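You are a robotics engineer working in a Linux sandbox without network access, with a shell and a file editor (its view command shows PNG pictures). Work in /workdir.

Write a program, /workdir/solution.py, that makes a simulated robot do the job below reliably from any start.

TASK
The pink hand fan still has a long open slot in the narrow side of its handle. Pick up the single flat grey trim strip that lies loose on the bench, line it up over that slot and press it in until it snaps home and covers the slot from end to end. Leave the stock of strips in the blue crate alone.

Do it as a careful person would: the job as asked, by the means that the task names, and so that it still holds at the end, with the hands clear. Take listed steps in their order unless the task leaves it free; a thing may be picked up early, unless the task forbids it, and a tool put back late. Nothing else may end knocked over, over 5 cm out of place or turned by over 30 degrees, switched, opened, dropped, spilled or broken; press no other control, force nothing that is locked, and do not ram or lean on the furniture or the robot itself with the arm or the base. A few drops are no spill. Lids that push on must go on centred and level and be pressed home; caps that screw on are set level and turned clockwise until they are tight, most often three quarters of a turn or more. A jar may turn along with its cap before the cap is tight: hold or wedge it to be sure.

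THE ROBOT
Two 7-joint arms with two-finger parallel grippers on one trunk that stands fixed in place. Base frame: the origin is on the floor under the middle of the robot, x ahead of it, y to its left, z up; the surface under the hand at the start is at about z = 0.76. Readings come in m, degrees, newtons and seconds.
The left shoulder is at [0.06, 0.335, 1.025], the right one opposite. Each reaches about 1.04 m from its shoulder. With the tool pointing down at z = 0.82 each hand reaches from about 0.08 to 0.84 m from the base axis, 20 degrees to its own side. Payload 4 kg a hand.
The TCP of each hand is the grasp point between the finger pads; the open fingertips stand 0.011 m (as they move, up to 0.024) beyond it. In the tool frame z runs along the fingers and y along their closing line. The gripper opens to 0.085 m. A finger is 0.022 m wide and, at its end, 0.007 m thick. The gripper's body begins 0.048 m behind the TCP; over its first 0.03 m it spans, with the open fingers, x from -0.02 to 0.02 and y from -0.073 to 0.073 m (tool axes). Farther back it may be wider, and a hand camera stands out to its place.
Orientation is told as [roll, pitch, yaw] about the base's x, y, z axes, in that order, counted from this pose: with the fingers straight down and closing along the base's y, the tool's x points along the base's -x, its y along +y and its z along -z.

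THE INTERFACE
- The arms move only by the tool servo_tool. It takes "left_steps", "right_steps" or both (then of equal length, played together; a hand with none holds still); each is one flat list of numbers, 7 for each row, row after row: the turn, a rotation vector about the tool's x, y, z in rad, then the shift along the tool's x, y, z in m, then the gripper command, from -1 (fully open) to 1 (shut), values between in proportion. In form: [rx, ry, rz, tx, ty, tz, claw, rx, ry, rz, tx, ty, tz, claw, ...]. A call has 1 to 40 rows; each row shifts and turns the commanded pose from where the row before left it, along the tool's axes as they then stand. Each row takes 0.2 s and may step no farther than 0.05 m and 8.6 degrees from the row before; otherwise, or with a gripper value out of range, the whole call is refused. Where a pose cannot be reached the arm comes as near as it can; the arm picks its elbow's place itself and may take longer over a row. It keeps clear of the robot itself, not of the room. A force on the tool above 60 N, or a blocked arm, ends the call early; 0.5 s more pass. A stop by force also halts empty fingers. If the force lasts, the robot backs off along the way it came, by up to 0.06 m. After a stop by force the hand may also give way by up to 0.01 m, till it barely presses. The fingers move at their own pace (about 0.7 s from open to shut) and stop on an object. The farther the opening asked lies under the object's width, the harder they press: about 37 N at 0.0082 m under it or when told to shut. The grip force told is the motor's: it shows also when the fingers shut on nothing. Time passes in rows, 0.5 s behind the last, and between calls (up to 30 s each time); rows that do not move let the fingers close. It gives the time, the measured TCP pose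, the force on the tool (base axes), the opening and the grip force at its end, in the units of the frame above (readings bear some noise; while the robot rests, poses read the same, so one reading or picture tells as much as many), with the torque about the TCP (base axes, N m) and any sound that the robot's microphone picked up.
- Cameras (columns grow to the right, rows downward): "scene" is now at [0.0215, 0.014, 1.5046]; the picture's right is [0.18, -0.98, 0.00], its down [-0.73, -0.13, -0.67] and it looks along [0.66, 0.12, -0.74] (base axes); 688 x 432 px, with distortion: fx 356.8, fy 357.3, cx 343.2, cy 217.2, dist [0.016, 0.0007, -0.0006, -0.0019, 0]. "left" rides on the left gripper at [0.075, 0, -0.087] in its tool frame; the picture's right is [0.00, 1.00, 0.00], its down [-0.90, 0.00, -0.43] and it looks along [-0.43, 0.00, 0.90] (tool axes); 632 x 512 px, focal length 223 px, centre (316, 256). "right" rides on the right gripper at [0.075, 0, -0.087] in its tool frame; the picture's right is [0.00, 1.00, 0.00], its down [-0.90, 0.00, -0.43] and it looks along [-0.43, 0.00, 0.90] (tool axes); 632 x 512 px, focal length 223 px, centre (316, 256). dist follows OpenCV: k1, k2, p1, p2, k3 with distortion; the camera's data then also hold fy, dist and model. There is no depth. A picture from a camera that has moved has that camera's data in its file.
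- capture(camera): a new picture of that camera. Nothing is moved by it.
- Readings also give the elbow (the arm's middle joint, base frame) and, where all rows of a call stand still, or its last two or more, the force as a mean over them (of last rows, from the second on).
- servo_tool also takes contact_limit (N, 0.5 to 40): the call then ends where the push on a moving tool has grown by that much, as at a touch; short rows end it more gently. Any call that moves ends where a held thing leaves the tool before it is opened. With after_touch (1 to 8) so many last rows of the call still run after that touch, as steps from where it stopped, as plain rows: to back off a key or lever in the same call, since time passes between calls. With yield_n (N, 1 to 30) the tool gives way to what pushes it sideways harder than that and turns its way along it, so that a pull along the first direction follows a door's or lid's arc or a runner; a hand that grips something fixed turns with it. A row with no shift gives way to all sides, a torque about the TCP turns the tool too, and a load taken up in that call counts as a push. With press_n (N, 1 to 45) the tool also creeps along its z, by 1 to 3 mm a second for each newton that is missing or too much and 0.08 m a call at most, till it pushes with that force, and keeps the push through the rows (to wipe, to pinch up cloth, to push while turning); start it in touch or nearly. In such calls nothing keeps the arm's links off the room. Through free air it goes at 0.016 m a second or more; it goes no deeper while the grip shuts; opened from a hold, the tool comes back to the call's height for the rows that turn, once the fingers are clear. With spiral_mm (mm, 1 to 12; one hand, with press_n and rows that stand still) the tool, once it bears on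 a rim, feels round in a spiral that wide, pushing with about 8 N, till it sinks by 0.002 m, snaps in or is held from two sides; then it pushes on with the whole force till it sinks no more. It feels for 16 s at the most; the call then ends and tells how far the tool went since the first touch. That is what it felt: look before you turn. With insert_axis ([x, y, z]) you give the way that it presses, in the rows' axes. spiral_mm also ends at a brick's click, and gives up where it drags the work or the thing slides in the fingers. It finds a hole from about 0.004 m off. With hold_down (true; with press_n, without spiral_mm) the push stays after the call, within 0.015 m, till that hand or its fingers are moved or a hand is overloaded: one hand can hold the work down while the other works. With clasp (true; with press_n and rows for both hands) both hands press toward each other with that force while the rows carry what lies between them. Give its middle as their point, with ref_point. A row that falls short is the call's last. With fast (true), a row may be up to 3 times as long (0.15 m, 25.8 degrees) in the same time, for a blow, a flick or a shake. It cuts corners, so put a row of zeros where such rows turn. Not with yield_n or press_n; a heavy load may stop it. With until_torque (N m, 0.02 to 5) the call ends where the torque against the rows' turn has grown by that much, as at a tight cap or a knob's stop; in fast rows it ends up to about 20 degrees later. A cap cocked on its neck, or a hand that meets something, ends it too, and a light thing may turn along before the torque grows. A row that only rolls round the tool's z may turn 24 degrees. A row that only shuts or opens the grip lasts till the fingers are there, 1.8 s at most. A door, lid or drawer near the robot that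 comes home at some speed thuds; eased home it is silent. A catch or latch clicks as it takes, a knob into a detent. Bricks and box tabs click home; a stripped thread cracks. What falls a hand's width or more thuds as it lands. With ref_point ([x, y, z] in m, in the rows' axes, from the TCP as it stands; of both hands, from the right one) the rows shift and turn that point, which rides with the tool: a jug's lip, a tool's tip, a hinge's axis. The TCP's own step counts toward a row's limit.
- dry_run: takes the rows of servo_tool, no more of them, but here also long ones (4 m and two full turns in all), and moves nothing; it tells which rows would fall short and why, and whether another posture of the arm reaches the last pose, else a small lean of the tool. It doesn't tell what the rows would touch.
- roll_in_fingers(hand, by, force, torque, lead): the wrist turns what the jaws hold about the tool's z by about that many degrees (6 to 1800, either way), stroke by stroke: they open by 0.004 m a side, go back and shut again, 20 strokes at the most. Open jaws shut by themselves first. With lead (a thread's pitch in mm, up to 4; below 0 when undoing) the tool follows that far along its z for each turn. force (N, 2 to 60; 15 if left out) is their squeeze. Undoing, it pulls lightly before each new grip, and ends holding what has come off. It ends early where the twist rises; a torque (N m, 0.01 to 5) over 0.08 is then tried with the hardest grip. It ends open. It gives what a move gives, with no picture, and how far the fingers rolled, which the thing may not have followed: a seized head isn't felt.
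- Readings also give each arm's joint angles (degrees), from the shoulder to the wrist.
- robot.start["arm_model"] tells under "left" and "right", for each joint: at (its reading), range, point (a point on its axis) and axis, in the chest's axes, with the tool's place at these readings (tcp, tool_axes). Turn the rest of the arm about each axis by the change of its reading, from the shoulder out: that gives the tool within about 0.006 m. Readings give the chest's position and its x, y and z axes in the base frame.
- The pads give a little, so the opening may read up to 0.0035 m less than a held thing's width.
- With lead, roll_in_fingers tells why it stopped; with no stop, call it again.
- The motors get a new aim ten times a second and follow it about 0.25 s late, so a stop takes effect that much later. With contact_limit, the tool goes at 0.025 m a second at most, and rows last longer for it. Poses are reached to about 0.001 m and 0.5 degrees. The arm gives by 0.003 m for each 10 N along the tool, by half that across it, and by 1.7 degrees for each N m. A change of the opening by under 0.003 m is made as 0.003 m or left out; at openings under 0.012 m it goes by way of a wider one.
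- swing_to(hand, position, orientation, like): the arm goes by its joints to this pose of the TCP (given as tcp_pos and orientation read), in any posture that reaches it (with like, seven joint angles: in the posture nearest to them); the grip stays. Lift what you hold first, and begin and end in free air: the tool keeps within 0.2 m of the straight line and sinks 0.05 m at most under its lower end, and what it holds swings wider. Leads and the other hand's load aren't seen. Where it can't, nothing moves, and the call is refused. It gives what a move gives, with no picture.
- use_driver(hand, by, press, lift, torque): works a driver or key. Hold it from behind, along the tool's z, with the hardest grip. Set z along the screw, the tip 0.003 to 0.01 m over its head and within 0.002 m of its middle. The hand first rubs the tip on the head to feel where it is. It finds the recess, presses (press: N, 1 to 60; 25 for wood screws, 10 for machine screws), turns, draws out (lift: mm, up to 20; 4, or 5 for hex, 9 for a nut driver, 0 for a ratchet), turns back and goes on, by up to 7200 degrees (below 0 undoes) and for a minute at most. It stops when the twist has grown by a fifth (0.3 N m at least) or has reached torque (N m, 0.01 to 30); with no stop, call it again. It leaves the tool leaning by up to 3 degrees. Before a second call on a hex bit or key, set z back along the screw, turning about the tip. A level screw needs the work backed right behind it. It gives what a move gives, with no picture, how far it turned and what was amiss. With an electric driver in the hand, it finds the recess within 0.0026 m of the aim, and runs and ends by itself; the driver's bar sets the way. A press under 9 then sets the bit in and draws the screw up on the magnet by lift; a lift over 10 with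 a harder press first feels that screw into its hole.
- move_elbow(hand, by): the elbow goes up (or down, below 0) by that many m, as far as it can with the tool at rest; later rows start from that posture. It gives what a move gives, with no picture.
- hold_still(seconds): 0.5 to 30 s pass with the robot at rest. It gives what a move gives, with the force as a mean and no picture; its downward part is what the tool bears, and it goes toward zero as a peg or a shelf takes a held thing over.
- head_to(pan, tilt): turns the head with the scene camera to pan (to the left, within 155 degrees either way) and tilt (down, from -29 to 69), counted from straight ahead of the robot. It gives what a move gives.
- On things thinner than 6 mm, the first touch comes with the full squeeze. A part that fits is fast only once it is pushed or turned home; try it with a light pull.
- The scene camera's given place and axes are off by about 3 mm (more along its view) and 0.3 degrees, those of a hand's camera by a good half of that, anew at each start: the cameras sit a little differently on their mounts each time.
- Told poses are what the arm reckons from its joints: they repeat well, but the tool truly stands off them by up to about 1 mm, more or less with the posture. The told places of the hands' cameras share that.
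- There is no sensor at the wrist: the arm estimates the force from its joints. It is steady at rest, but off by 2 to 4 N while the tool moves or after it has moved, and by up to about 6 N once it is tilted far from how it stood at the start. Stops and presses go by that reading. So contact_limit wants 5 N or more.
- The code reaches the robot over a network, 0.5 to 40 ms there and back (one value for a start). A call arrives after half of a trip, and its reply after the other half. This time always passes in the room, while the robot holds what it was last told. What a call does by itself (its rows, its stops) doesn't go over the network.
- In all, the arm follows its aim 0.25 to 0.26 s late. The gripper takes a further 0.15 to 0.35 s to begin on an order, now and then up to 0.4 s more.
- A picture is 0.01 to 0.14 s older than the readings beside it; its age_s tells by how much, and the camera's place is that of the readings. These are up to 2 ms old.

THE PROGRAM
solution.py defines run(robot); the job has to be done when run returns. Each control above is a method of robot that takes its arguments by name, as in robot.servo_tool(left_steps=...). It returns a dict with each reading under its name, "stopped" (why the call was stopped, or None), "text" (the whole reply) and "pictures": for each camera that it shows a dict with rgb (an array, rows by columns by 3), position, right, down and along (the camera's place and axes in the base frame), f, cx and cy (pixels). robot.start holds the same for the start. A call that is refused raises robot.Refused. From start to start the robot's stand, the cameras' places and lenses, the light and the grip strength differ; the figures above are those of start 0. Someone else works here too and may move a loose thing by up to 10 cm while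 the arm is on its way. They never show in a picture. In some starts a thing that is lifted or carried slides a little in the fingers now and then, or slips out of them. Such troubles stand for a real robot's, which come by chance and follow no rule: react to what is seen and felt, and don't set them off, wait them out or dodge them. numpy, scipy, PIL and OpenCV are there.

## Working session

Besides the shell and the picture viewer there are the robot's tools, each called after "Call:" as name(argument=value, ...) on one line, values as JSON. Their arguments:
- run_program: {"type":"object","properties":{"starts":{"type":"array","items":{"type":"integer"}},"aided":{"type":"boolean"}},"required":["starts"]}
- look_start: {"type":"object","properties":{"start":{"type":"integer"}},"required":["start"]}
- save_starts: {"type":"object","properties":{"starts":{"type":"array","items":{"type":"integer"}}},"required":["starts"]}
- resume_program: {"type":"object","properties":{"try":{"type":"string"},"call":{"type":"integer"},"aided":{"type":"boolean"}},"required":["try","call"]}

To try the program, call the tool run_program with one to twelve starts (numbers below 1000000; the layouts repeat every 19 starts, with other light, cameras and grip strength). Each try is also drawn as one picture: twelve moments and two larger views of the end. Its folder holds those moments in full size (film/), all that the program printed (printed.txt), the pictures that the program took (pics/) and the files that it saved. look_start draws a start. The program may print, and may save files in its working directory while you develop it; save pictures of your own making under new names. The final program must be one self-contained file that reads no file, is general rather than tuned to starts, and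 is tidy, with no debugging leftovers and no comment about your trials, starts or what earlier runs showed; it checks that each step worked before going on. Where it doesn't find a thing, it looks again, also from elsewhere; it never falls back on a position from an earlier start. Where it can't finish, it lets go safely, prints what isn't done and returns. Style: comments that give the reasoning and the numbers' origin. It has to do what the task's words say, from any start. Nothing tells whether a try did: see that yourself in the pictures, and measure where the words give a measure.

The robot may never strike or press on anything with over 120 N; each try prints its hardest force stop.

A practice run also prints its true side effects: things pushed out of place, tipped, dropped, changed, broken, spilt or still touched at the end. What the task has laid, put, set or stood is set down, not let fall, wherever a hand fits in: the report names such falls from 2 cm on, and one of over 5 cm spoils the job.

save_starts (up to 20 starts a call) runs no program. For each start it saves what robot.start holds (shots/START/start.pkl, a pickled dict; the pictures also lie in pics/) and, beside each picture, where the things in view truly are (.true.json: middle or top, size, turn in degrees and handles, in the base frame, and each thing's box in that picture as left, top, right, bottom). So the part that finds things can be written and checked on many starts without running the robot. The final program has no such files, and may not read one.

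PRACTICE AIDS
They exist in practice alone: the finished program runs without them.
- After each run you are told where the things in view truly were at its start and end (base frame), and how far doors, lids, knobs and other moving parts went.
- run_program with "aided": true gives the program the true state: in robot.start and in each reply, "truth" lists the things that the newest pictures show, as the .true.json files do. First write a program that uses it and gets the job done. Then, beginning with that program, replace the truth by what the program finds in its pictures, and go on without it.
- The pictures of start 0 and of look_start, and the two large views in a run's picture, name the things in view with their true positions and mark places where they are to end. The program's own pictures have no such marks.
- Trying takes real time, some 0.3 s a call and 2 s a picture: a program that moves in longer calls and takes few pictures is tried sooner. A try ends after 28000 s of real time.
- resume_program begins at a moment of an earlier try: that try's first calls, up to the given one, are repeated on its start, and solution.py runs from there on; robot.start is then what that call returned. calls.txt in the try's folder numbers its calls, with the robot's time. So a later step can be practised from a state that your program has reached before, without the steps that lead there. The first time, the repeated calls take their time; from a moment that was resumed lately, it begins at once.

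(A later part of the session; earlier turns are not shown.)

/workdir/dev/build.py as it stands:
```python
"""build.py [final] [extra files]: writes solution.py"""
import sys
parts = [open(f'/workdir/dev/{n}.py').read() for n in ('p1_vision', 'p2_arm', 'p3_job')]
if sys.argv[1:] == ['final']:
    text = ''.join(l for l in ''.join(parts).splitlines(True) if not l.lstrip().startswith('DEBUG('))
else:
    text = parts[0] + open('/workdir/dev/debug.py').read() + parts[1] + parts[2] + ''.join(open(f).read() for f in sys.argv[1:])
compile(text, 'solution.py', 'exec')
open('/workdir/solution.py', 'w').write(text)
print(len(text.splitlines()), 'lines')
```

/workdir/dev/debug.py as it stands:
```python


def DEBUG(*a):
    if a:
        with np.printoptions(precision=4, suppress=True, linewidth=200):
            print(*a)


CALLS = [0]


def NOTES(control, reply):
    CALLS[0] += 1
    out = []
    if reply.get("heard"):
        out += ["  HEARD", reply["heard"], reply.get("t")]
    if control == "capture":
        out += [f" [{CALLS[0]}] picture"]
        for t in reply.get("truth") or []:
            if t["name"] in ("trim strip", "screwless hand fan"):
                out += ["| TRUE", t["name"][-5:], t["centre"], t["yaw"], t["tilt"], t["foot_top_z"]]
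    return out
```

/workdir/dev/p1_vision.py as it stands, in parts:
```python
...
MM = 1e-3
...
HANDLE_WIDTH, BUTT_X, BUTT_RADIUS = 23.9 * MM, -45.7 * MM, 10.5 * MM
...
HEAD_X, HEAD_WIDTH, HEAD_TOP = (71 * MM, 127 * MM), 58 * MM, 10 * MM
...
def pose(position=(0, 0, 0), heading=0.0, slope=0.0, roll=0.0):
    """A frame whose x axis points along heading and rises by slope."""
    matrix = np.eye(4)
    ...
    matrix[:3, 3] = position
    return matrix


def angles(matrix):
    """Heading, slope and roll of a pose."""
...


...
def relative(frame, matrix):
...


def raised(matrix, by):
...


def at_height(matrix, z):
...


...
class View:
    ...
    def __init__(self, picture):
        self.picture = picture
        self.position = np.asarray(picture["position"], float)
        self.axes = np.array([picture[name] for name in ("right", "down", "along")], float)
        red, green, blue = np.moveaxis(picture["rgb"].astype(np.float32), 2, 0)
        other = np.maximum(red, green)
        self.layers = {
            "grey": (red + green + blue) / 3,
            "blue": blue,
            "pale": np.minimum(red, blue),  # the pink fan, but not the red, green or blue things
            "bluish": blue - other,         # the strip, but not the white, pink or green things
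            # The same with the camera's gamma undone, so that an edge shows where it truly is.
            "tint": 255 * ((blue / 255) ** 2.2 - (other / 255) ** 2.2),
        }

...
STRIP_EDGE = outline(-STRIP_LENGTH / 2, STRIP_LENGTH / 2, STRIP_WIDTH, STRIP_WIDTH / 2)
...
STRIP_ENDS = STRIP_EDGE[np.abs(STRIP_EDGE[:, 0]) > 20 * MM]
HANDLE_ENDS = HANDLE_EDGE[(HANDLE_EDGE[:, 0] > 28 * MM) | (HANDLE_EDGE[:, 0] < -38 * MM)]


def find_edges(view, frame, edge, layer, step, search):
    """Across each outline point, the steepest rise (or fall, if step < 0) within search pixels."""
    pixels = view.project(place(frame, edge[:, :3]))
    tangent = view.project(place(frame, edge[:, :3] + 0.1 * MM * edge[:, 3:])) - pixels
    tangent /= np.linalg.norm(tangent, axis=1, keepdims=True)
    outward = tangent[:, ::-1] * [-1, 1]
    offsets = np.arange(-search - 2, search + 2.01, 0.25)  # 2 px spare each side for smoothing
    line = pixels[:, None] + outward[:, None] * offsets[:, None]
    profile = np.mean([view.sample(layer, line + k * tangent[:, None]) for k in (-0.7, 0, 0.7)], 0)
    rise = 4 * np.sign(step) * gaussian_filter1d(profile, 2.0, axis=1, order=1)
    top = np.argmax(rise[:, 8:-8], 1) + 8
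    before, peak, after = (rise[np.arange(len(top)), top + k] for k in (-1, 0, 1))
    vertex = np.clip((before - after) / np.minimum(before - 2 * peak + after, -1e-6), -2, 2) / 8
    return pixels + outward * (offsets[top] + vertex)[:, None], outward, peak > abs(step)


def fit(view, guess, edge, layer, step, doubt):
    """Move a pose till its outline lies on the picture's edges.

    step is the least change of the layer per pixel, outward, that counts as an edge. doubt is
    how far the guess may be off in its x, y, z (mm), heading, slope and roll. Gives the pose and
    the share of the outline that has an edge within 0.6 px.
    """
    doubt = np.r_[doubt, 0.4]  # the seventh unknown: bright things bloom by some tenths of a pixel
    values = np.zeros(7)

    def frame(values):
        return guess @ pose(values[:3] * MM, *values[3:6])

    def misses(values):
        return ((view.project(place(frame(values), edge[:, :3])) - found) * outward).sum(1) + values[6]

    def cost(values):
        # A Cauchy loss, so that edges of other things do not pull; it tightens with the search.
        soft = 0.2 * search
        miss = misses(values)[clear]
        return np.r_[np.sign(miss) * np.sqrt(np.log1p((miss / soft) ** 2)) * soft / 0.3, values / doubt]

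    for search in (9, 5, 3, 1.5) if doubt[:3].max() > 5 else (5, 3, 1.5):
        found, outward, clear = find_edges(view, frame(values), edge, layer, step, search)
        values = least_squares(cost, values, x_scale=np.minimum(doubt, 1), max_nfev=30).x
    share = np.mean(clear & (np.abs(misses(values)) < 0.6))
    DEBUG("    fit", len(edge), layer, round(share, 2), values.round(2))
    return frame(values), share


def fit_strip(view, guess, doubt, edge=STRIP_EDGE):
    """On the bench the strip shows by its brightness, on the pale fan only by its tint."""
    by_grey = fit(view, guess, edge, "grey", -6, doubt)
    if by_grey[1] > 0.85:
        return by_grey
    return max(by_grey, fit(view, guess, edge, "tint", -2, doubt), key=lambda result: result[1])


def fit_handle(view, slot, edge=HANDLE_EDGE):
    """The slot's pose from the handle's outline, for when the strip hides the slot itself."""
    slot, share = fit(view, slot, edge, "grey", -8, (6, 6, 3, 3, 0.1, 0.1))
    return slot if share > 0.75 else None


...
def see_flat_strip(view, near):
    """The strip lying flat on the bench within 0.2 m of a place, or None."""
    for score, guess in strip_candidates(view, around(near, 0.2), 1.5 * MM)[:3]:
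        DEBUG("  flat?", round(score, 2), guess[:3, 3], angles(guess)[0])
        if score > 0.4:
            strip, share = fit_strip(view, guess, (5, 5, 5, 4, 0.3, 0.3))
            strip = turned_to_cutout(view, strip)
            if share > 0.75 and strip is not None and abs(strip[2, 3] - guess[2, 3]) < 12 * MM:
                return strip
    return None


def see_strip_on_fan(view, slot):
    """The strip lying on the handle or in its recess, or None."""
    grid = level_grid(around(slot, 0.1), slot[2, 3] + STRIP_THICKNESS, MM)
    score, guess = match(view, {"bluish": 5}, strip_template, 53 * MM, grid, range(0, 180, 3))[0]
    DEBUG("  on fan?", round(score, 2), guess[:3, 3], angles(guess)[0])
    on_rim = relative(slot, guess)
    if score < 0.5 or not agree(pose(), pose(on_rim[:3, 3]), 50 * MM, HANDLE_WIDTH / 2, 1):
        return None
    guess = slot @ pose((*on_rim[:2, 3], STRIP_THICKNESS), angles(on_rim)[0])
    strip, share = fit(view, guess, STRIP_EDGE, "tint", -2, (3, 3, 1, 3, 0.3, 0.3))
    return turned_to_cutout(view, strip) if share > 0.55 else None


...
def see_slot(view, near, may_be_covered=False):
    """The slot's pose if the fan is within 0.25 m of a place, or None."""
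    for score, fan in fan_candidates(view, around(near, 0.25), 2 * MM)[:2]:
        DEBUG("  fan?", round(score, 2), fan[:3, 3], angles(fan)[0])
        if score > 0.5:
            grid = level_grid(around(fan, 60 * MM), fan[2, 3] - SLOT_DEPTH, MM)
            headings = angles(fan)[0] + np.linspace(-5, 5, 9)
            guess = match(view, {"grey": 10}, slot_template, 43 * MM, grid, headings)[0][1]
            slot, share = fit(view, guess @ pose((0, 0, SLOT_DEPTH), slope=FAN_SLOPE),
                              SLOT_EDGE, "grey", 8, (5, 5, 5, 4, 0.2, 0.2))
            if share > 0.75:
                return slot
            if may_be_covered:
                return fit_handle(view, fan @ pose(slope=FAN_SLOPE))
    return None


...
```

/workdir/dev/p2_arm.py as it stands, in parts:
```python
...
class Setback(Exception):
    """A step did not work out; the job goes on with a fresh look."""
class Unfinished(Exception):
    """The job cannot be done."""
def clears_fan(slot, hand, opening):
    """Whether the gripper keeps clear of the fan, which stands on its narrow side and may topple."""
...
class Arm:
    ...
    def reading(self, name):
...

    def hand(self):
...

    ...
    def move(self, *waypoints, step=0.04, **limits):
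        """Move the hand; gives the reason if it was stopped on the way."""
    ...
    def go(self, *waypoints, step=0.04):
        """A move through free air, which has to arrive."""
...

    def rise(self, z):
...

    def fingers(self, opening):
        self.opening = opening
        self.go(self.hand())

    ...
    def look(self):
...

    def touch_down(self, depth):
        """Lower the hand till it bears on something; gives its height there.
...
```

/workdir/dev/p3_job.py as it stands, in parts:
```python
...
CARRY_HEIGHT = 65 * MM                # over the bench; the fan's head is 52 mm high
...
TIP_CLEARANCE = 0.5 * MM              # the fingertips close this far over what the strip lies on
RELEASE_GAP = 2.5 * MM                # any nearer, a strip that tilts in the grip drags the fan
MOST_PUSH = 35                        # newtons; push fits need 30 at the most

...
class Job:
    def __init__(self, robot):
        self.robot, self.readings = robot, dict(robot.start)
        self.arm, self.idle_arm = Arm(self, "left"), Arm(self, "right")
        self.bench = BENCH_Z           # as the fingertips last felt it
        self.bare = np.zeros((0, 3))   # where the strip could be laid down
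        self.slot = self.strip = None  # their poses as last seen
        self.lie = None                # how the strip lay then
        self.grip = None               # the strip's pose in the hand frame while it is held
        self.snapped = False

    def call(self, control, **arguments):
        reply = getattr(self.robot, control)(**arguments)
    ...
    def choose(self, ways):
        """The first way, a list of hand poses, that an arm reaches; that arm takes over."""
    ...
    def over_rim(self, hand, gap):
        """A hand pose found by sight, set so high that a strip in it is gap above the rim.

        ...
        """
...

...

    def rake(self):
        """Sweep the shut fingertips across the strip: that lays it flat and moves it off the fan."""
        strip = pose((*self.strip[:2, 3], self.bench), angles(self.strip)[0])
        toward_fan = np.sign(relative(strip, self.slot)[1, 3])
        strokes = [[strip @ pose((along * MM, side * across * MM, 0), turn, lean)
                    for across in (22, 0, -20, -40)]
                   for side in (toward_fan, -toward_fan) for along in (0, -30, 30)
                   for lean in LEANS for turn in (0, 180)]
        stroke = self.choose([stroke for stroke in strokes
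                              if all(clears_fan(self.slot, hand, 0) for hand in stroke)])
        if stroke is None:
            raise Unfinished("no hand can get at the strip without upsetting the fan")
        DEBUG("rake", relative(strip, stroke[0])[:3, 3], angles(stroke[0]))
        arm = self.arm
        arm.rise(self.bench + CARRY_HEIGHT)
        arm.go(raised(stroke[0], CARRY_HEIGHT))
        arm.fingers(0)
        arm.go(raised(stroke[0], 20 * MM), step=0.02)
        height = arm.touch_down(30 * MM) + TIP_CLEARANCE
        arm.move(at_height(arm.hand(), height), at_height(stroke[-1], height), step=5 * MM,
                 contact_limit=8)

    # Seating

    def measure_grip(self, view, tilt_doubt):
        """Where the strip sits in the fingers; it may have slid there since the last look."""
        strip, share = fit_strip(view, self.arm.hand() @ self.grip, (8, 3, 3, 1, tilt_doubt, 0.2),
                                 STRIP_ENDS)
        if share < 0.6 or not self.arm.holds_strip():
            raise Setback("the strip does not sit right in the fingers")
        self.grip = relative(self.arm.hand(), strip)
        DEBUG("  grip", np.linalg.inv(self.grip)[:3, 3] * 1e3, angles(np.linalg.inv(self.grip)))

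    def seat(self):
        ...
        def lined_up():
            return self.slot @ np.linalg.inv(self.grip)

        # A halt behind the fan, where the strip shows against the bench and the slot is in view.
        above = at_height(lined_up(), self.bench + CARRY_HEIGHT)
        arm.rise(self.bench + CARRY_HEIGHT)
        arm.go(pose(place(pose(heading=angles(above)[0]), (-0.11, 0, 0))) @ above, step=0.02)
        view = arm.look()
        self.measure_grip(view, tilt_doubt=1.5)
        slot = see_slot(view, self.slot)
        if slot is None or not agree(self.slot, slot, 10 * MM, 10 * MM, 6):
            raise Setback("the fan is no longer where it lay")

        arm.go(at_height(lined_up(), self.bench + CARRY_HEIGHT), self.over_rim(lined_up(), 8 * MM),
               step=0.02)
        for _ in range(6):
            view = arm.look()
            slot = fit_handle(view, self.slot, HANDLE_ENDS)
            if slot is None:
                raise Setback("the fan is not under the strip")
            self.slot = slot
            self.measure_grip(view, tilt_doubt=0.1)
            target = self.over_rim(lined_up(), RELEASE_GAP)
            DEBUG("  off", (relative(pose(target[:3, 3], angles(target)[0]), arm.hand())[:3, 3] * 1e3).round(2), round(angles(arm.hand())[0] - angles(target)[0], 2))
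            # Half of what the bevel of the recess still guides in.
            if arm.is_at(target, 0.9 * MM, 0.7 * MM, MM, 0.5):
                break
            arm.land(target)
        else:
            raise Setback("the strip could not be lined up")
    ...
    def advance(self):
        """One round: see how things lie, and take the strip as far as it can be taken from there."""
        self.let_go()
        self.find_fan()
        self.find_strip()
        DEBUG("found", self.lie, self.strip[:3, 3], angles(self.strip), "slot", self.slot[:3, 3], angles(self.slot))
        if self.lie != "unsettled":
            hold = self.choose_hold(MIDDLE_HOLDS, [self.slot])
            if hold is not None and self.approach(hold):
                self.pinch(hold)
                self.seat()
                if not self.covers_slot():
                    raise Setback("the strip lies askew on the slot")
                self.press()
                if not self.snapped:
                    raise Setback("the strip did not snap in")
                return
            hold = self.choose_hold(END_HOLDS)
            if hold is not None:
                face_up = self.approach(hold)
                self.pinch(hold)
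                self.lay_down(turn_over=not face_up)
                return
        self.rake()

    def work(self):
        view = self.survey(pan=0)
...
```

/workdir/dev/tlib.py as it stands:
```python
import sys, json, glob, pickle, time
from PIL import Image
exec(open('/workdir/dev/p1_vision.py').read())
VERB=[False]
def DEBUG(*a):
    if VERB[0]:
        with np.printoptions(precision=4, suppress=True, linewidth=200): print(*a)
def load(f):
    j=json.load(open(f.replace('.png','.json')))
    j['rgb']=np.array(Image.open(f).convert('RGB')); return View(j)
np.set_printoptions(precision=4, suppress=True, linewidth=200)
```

View /workdir/pics/tint.png

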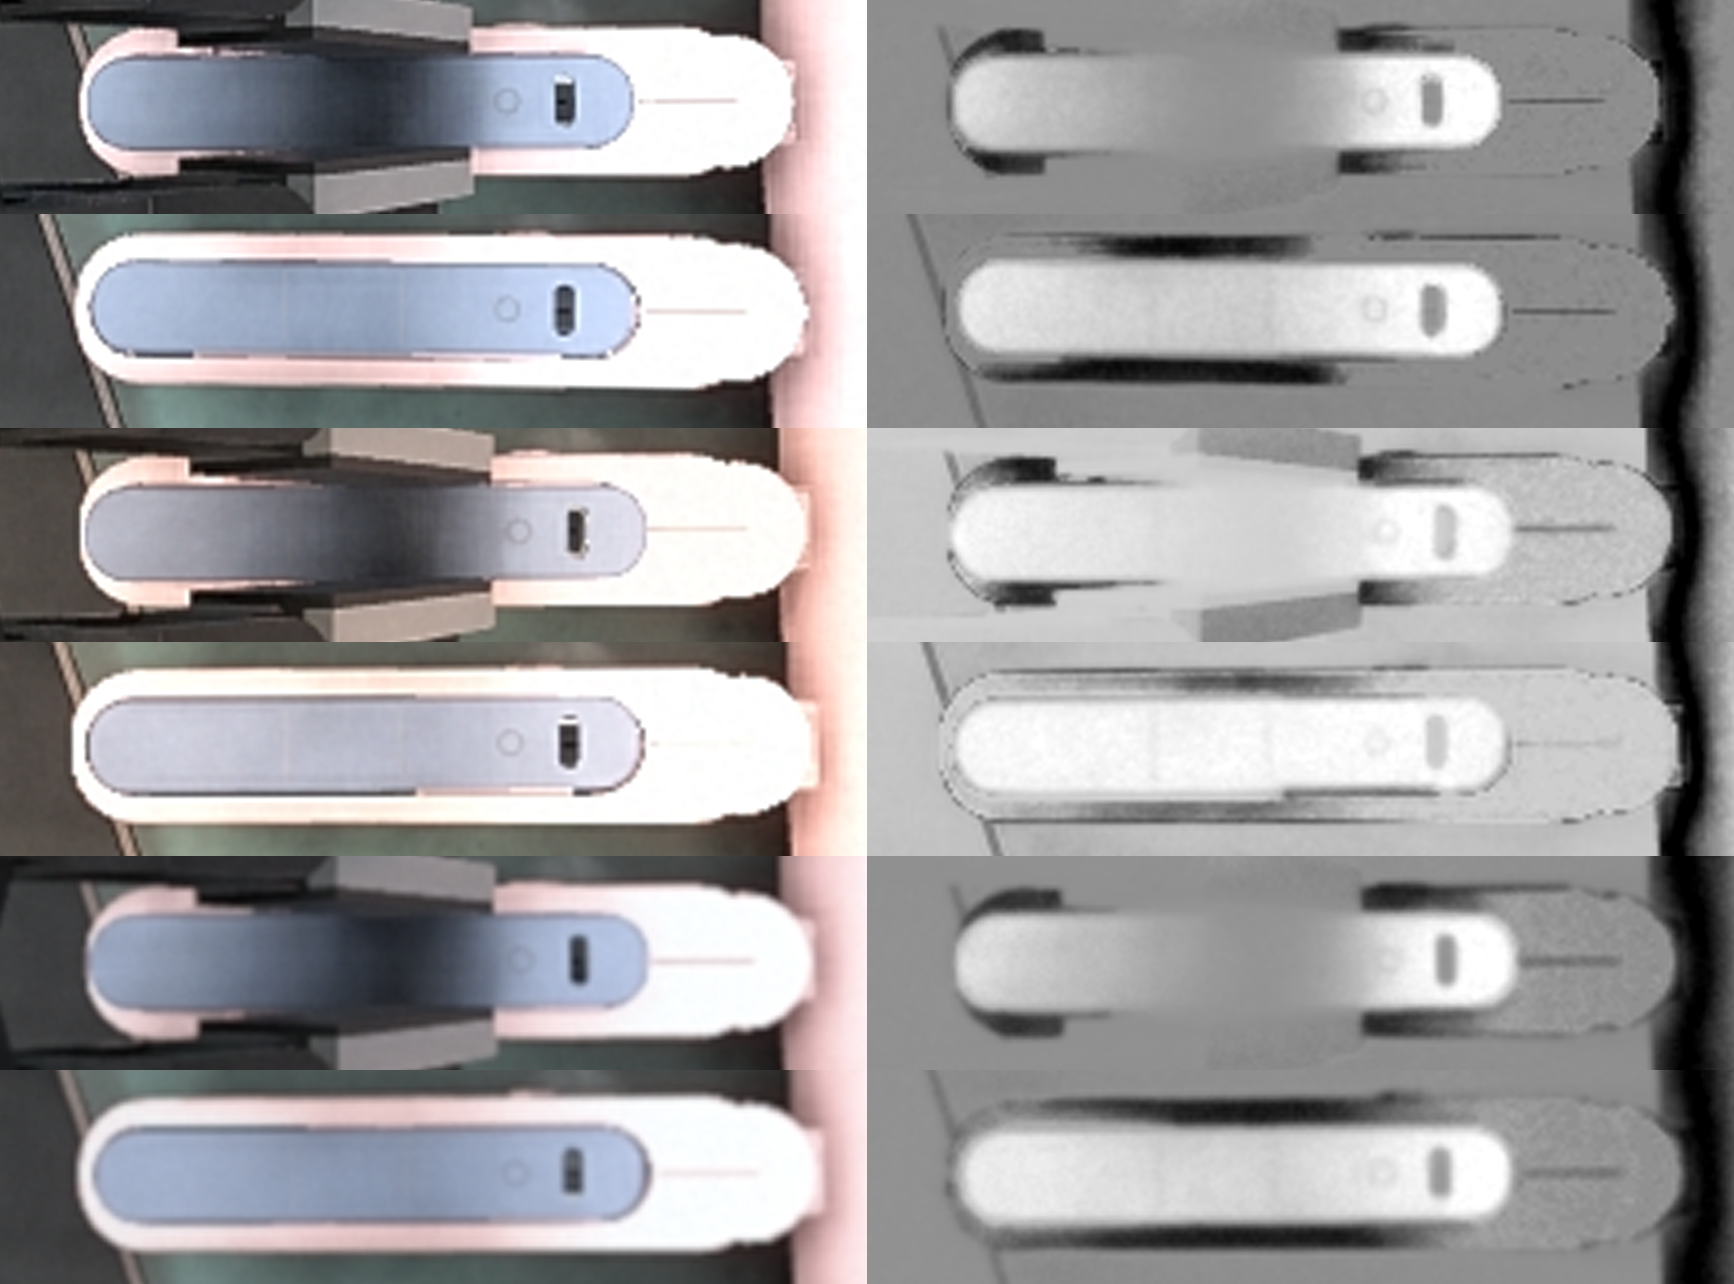

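```bash
cd /workdir; python3 - <<'EOF'
p='/workdir/dev/p1_vision.py'; s=open(p).read()
s=s.replace('''            "blue": blue,
''','''            "red": red,
            "blue": blue,
''')
open(p,'w').write(s)
EOF
cat > dev/t5.py <<'EOF'
exec(open('dev/tlib.py').read())
X={0:0.8031,1:0.7031,2:0.7531}
def cam(v):
    m=np.eye(4); m[:3,:3]=v.axes.T; m[:3,3]=v.position; return m
for s,run in [(s,f'runs/021_start{s}') for s in (0,1,2,3,5)]:
    fs=sorted(glob.glob(run+'/pics/*_left.png'))
    slot=pose((X[s%3],-0.0755,0.8024),-18,3.2)
    v=load(fs[5]); g=at_height(slot@pose((-0.11,0,0)),0.8265)
    st,sh=fit(v,g,STRIP_ENDS,'grey',-6,(8,3,3,1,1.5,0.2)); grip=relative(cam(v),st)
    print('==',s,'stage',round(sh,2))
    for f in fs[6:8]:
        v=load(f); g=cam(v)@grip
        for layer,step in (('tint',-2),('red',6)):
            r,sh=fit(v,g,STRIP_ENDS,layer,step,(6,2,0.5,1,0.1,0.1)); m=relative(g,r)
            print('   ',layer,round(sh,2),(m[:3,3]*1e3).round(2),angles(m)[0].round(2), end='')
        print()
    for f in fs[-2:]:
        v=load(f); sl=fit_handle(v,slot)
        for layer,step in (('tint',-2),('red',6)):
            r,sh=fit(v,sl@pose((0,0,MM)),STRIP_EDGE,layer,step,(3,3,0.5,3,0.1,0.1)); m=relative(sl,r)
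            print('  on',layer,round(sh,2),(m[:3,3]*1e3).round(2),angles(m)[0].round(2), end='')
        print()
EOF
python3 dev/t5.py
```

```text
== 0 stage 1.0
    tint 0.96 [ 0.28  0.04 -0.1 ] 0.02    red 0.82 [-0.21 -0.02  0.49] 0.0
    tint 0.84 [-0.1  -0.   -0.35] -0.04    red 0.99 [-0.1   0.12 -0.94] 0.01
  on tint 0.67 [-0.54  0.31  0.26] -0.23  on red 0.9 [-0.23 -0.05  0.88] -0.11
  on tint 0.84 [-0.    0.    0.88] -0.29  on red 0.95 [-0.28 -0.01  0.92] 0.19
== 1 stage 0.99
    tint 0.92 [ 0.04 -0.04 -0.68] -0.23    red 0.74 [-0.68  0.82 -0.6 ] 0.05
    tint 0.89 [-0.1  -0.01 -0.67] 0.08    red 0.9 [ 0.06 -0.16 -0.88] -0.25
  on tint 0.77 [-0.12  0.51  0.03] 0.39  on red 0.96 [-0.39  0.03  0.49] 0.06
  on tint 0.94 [-0.93 -0.13 -1.25] 0.22  on red 0.95 [-0.78 -0.07 -0.26] -0.13
== 2 stage 0.98
    tint 1.0 [-0.08 -0.01 -0.36] 0.03    red 0.95 [-0.04  0.14 -0.8 ] 0.13
    tint 0.81 [0.1  0.09 0.38] 0.08    red 0.99 [-0.04 -0.02 -0.9 ] -0.18
  on tint 0.64 [-0.38 -0.34 -0.05] 0.17  on red 0.98 [-0.14 -0.05  1.12] -0.04
  on tint 0.79 [ 0.15 -0.1   0.25] -0.36  on red 0.98 [-0.06  0.01  1.45] 0.02
== 3 stage 1.0
    tint 0.79 [-0.27  0.2  -1.23] -0.06    red 0.79 [-0.51  0.27  0.81] -0.08
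    tint 0.81 [-0.26 -0.06 -1.04] -0.16    red 0.92 [-0.03  0.07 -0.4 ] -0.09
  on tint 0.77 [-0.34  0.14  0.91] 0.44  on red 0.95 [-0.19 -0.01  0.91] 0.07
  on tint 0.75 [-0.85  0.    0.22] 0.33  on red 0.95 [-0.68  0.   -0.04] 0.15
== 5 stage 1.0
    tint 1.0 [ 0.06 -0.04  0.13] 0.12    red 0.76 [ 0.06 -1.03 -1.75] 0.21
    tint 0.91 [-0.02  0.02 -0.04] 0.21    red 0.9 [-0.11 -0.06 -0.95] 0.07
  on tint 0.76 [-1.56 -0.22 -0.17] 0.7  on red 1.0 [-0.56 -0.1   0.06] 0.06
  on tint 0.7 [ 0.04  0.19 -0.56] -0.22  on red 0.99 [-0.31  0.14  0.64] -0.03
```

View /workdir/runs/021_start7/pics/035_left.png

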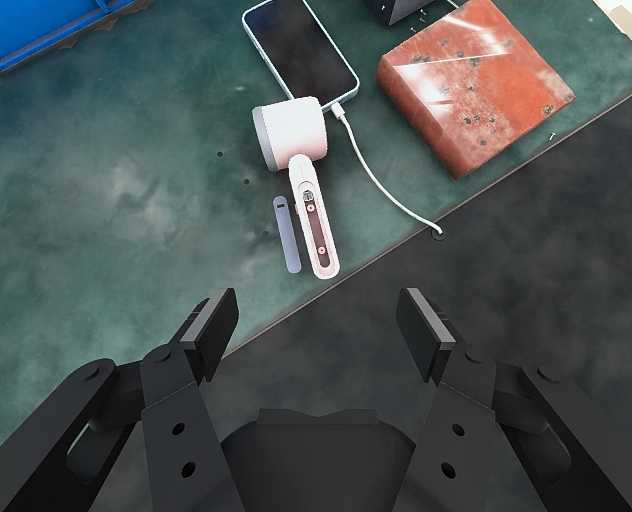

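```bash
cd /workdir; python3 - <<'EOF'
p='/workdir/dev/p1_vision.py'; s=open(p).read()
a=s.index('def fit_strip'); b=s.index('def fit_handle')
s=s[:a]+s[b:]
s=s.replace('''fit_strip(view, guess, (5, 5, 5, 4, 0.3, 0.3))''','''fit(view, guess, STRIP_EDGE, ON_BENCH, (5, 5, 5, 4, 0.3, 0.3))''')
s=s.replace('''def find_edges(view, frame, edge, layer, step, search):
    """Across each outline point, the steepest rise (or fall, if step < 0) within search pixels."""
''','''# Kinds of edge: a layer, and the least change in it per pixel, outward, that is more than grain.
ON_BENCH = ("grey", -6)  # strip and fan are brighter than the bench
ON_RIM = ("red", 6)      # strip and slot are darker than the pink handle
BY_TINT = ("tint", -2)   # less sharp, but the strip has it against any ground


def find_edges(view, frame, edge, kind, search):
    """Across each outline point, the steepest edge of this kind within search pixels."""
    layer, step = kind
''')
s=s.replace('''HANDLE_EDGE[:, 0] < -38 * MM)]


# Kinds''','''HANDLE_EDGE[:, 0] < -38 * MM)]
# Kinds''')
s=s.replace('def fit(view, guess, edge, layer, step, doubt):','def fit(view, guess, edge, kind, doubt):')
s=s.replace('''    step is the least change of the layer per pixel, outward, that counts as an edge. doubt is
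    how far the guess may be off in its x, y, z (mm), heading, slope and roll. Gives the pose and
    the share of the outline that has an edge within 0.6 px.
''','''    doubt is how far the guess may be off in its x, y, z (mm), heading, slope and roll. Gives the
    pose and the share of the outline that has an edge within 0.6 px.
''')
s=s.replace('edge, layer, step, search)','edge, kind, search)').replace('len(edge), layer,','len(edge), kind[0],')
s=s.replace('fit(view, slot, edge, "grey", -8,','fit(view, slot, edge, ON_BENCH,')
s=s.replace('SLOT_EDGE, "grey", 8,','SLOT_EDGE, ON_RIM,')
s=s.replace('''    strip, share = fit(view, guess, STRIP_EDGE, "tint", -2, (3, 3, 1, 3, 0.3, 0.3))
''','''    strip, share = max((fit(view, guess, STRIP_EDGE, kind, (3, 3, 0.7, 3, 0.3, 0.3))
                        for kind in (ON_RIM, BY_TINT)), key=lambda result: result[1])
''')
open(p,'w').write(s)

p='/workdir/dev/p2_arm.py'; s=open(p).read()
s=s.replace('''        self.opening = opening
        self.go(self.hand())''','''        self.opening = opening
        self.move(self.hand())''')
open(p,'w').write(s)

p='/workdir/dev/p3_job.py'; s=open(p).read()
s=s.replace('''    def measure_grip(self, view, tilt_doubt):
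        """Where the strip sits in the fingers; it may have slid there since the last look."""
        strip, share = fit_strip(view, self.arm.hand() @ self.grip, (8, 3, 3, 1, tilt_doubt, 0.2),
                                 STRIP_ENDS)
''','''    def measure_grip(self, view, kind, doubt):
        """Where the strip sits in the fingers; it may have slid there since the last look."""
        strip, share = fit(view, self.arm.hand() @ self.grip, STRIP_ENDS, kind, doubt)
''')
s=s.replace('self.measure_grip(view, tilt_doubt=1.5)','self.measure_grip(view, ON_BENCH, (8, 3, 3, 1, 1.5, 0.2))')
s=s.replace('self.measure_grip(view, tilt_doubt=0.1)','self.measure_grip(view, BY_TINT, (6, 2, 0.5, 1, 0.1, 0.1))')
a=s.index('    def rake(self):'); b=s.index('    # Seating')
s=s[:a]+'''    # Freeing a strip that cannot be pinched as it lies

    def choose_stroke(self):
        """A sweep across the strip, away from the fan if there is room to begin between them."""
        strip = pose((*self.strip[:2, 3], self.bench), angles(self.strip)[0])
        toward_fan = np.sign(relative(strip, self.slot)[1, 3])
        strokes = [[strip @ pose((along * MM, side * across * MM, 0), turn, lean)
                    for across in (22, 0, -20, -40)]
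                   for side in (toward_fan, -toward_fan) for along in (0, -30, 30)
                   for lean in LEANS for turn in (0, 180)]
        return self.choose([stroke for stroke in strokes
                            if all(clears_fan(self.slot, hand, 0) for hand in stroke)])

    def rake(self, stroke):
        """Sweep the shut fingertips over the bench: that lays the strip flat and shifts it."""
        DEBUG("rake", relative(self.strip, stroke[0])[:3, 3], angles(stroke[0]))
        arm = self.arm
        arm.rise(self.bench + CARRY_HEIGHT)
        arm.go(raised(stroke[0], CARRY_HEIGHT))
        arm.fingers(0)
        arm.go(raised(stroke[0], 20 * MM), step=0.02)
        height = arm.touch_down(30 * MM) + TIP_CLEARANCE
        arm.move(at_height(arm.hand(), height), at_height(stroke[-1], height), step=5 * MM,
                 contact_limit=8)

    def swing_fan_aside(self):
        """Take the fan by its butt and swing the handle away from the strip, about the head."""
        turn = FAN_SWING * np.sign(relative(self.slot, self.strip)[1, 3])
        # The fingers stay higher than a strip on its edge, and well behind the fan's button.
        level = pose((*self.slot[:2, 3], self.bench + 20 * MM), angles(self.slot)[0])
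        pivot = np.mean(HEAD_X)
        way = self.choose([[level @ pose((pivot, 0, 0), part)
                            @ pose((-28 * MM - pivot, 0, 0), slope=lean)
                            for part in np.linspace(0, turn, 5)] for lean in LEANS])
        if way is None or abs(self.swung + turn) > FAN_SWING:
            raise Unfinished("no hand can get at the strip without upsetting the fan")
        DEBUG("swing", turn)
        arm = self.arm
        arm.rise(self.bench + CARRY_HEIGHT)
        arm.go(raised(way[0], CARRY_HEIGHT))
        arm.fingers(HANDLE_WIDTH + 18 * MM)
        if arm.move(way[0], step=5 * MM, contact_limit=8):
            raise Setback("the fingers met something above the fan's butt")
        arm.fingers(HANDLE_WIDTH - 4 * MM)
        if abs(arm.reading("grip_width") - HANDLE_WIDTH) < 3 * MM:
            arm.move(*way, step=5 * MM)
            self.swung += turn
        arm.fingers(HANDLE_WIDTH + 18 * MM)

'''+s[b:]
s=s.replace('''        self.rake()

''','''        stroke = self.choose_stroke()
        if stroke is None:
            self.swing_fan_aside()
        else:
            self.rake(stroke)

''')
s=s.replace('''        self.snapped = False

''','''        self.swung = 0                 # how far the fan has been turned aside
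        self.snapped = False

''')
s=s.replace('''MOST_PUSH = 35 ''','''FAN_SWING = 24                        # shifts the handle's middle by 4 cm: both within the limits
MOST_PUSH = 35 ''')
open(p,'w').write(s)
EOF
cat > dev/x_drop.py <<'EOF'


# dev only: the first seating drops the strip on purpose, to try the recoveries
_seat = Job.seat
def seat(self):
    if getattr(self, "dropped", False):
        return _seat(self)
    self.dropped = True
    rng = np.random.default_rng()
    x, y, gap, yaw, roll = SCENARIO(rng)
    print("DROP", np.round([x, y, gap, yaw, roll], 1))
    arm = self.arm
    target = self.over_rim(self.slot @ pose((x * MM, y * MM, 0), yaw, 0, roll) @ np.linalg.inv(self.grip), gap * MM)
    arm.rise(max(self.bench + CARRY_HEIGHT, target[2, 3]))
    arm.go(at_height(target, max(self.bench + CARRY_HEIGHT, target[2, 3])), target, step=0.02)
    arm.fingers(30 * MM)
    arm.fingers(30 * MM)
    raise Setback("dropped on purpose")
Job.seat = seat
def SCENARIO(rng):
    return rng.uniform(-15, 15), rng.choice([-1, 1]) * rng.uniform(12, 24), rng.uniform(6, 22), rng.normal(0, 4), 0
EOF
cat > dev/log.sh <<'EOF'
#!/bin/bash
# short log of runs: log.sh 022 [start]
for d in /workdir/runs/$1_start${2:-*}; do echo "=== $d"; grep -v "^    \|fan?\|flat?\|  press\|changed by\|landed\|  grip\|  off\|pinched" $d/printed.txt | awk '{ if ($0 ~ /picture/) { t=$0; sub(/^ \[[0-9]+\] picture/,"",t); if (t!=last && t ~ /strip/) print; last=t } else print }' | cut -c1-${W:-175}; done
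EOF
chmod +x dev/log.sh; python3 dev/build.py dev/x_drop.py
```

```text
968 lines
```

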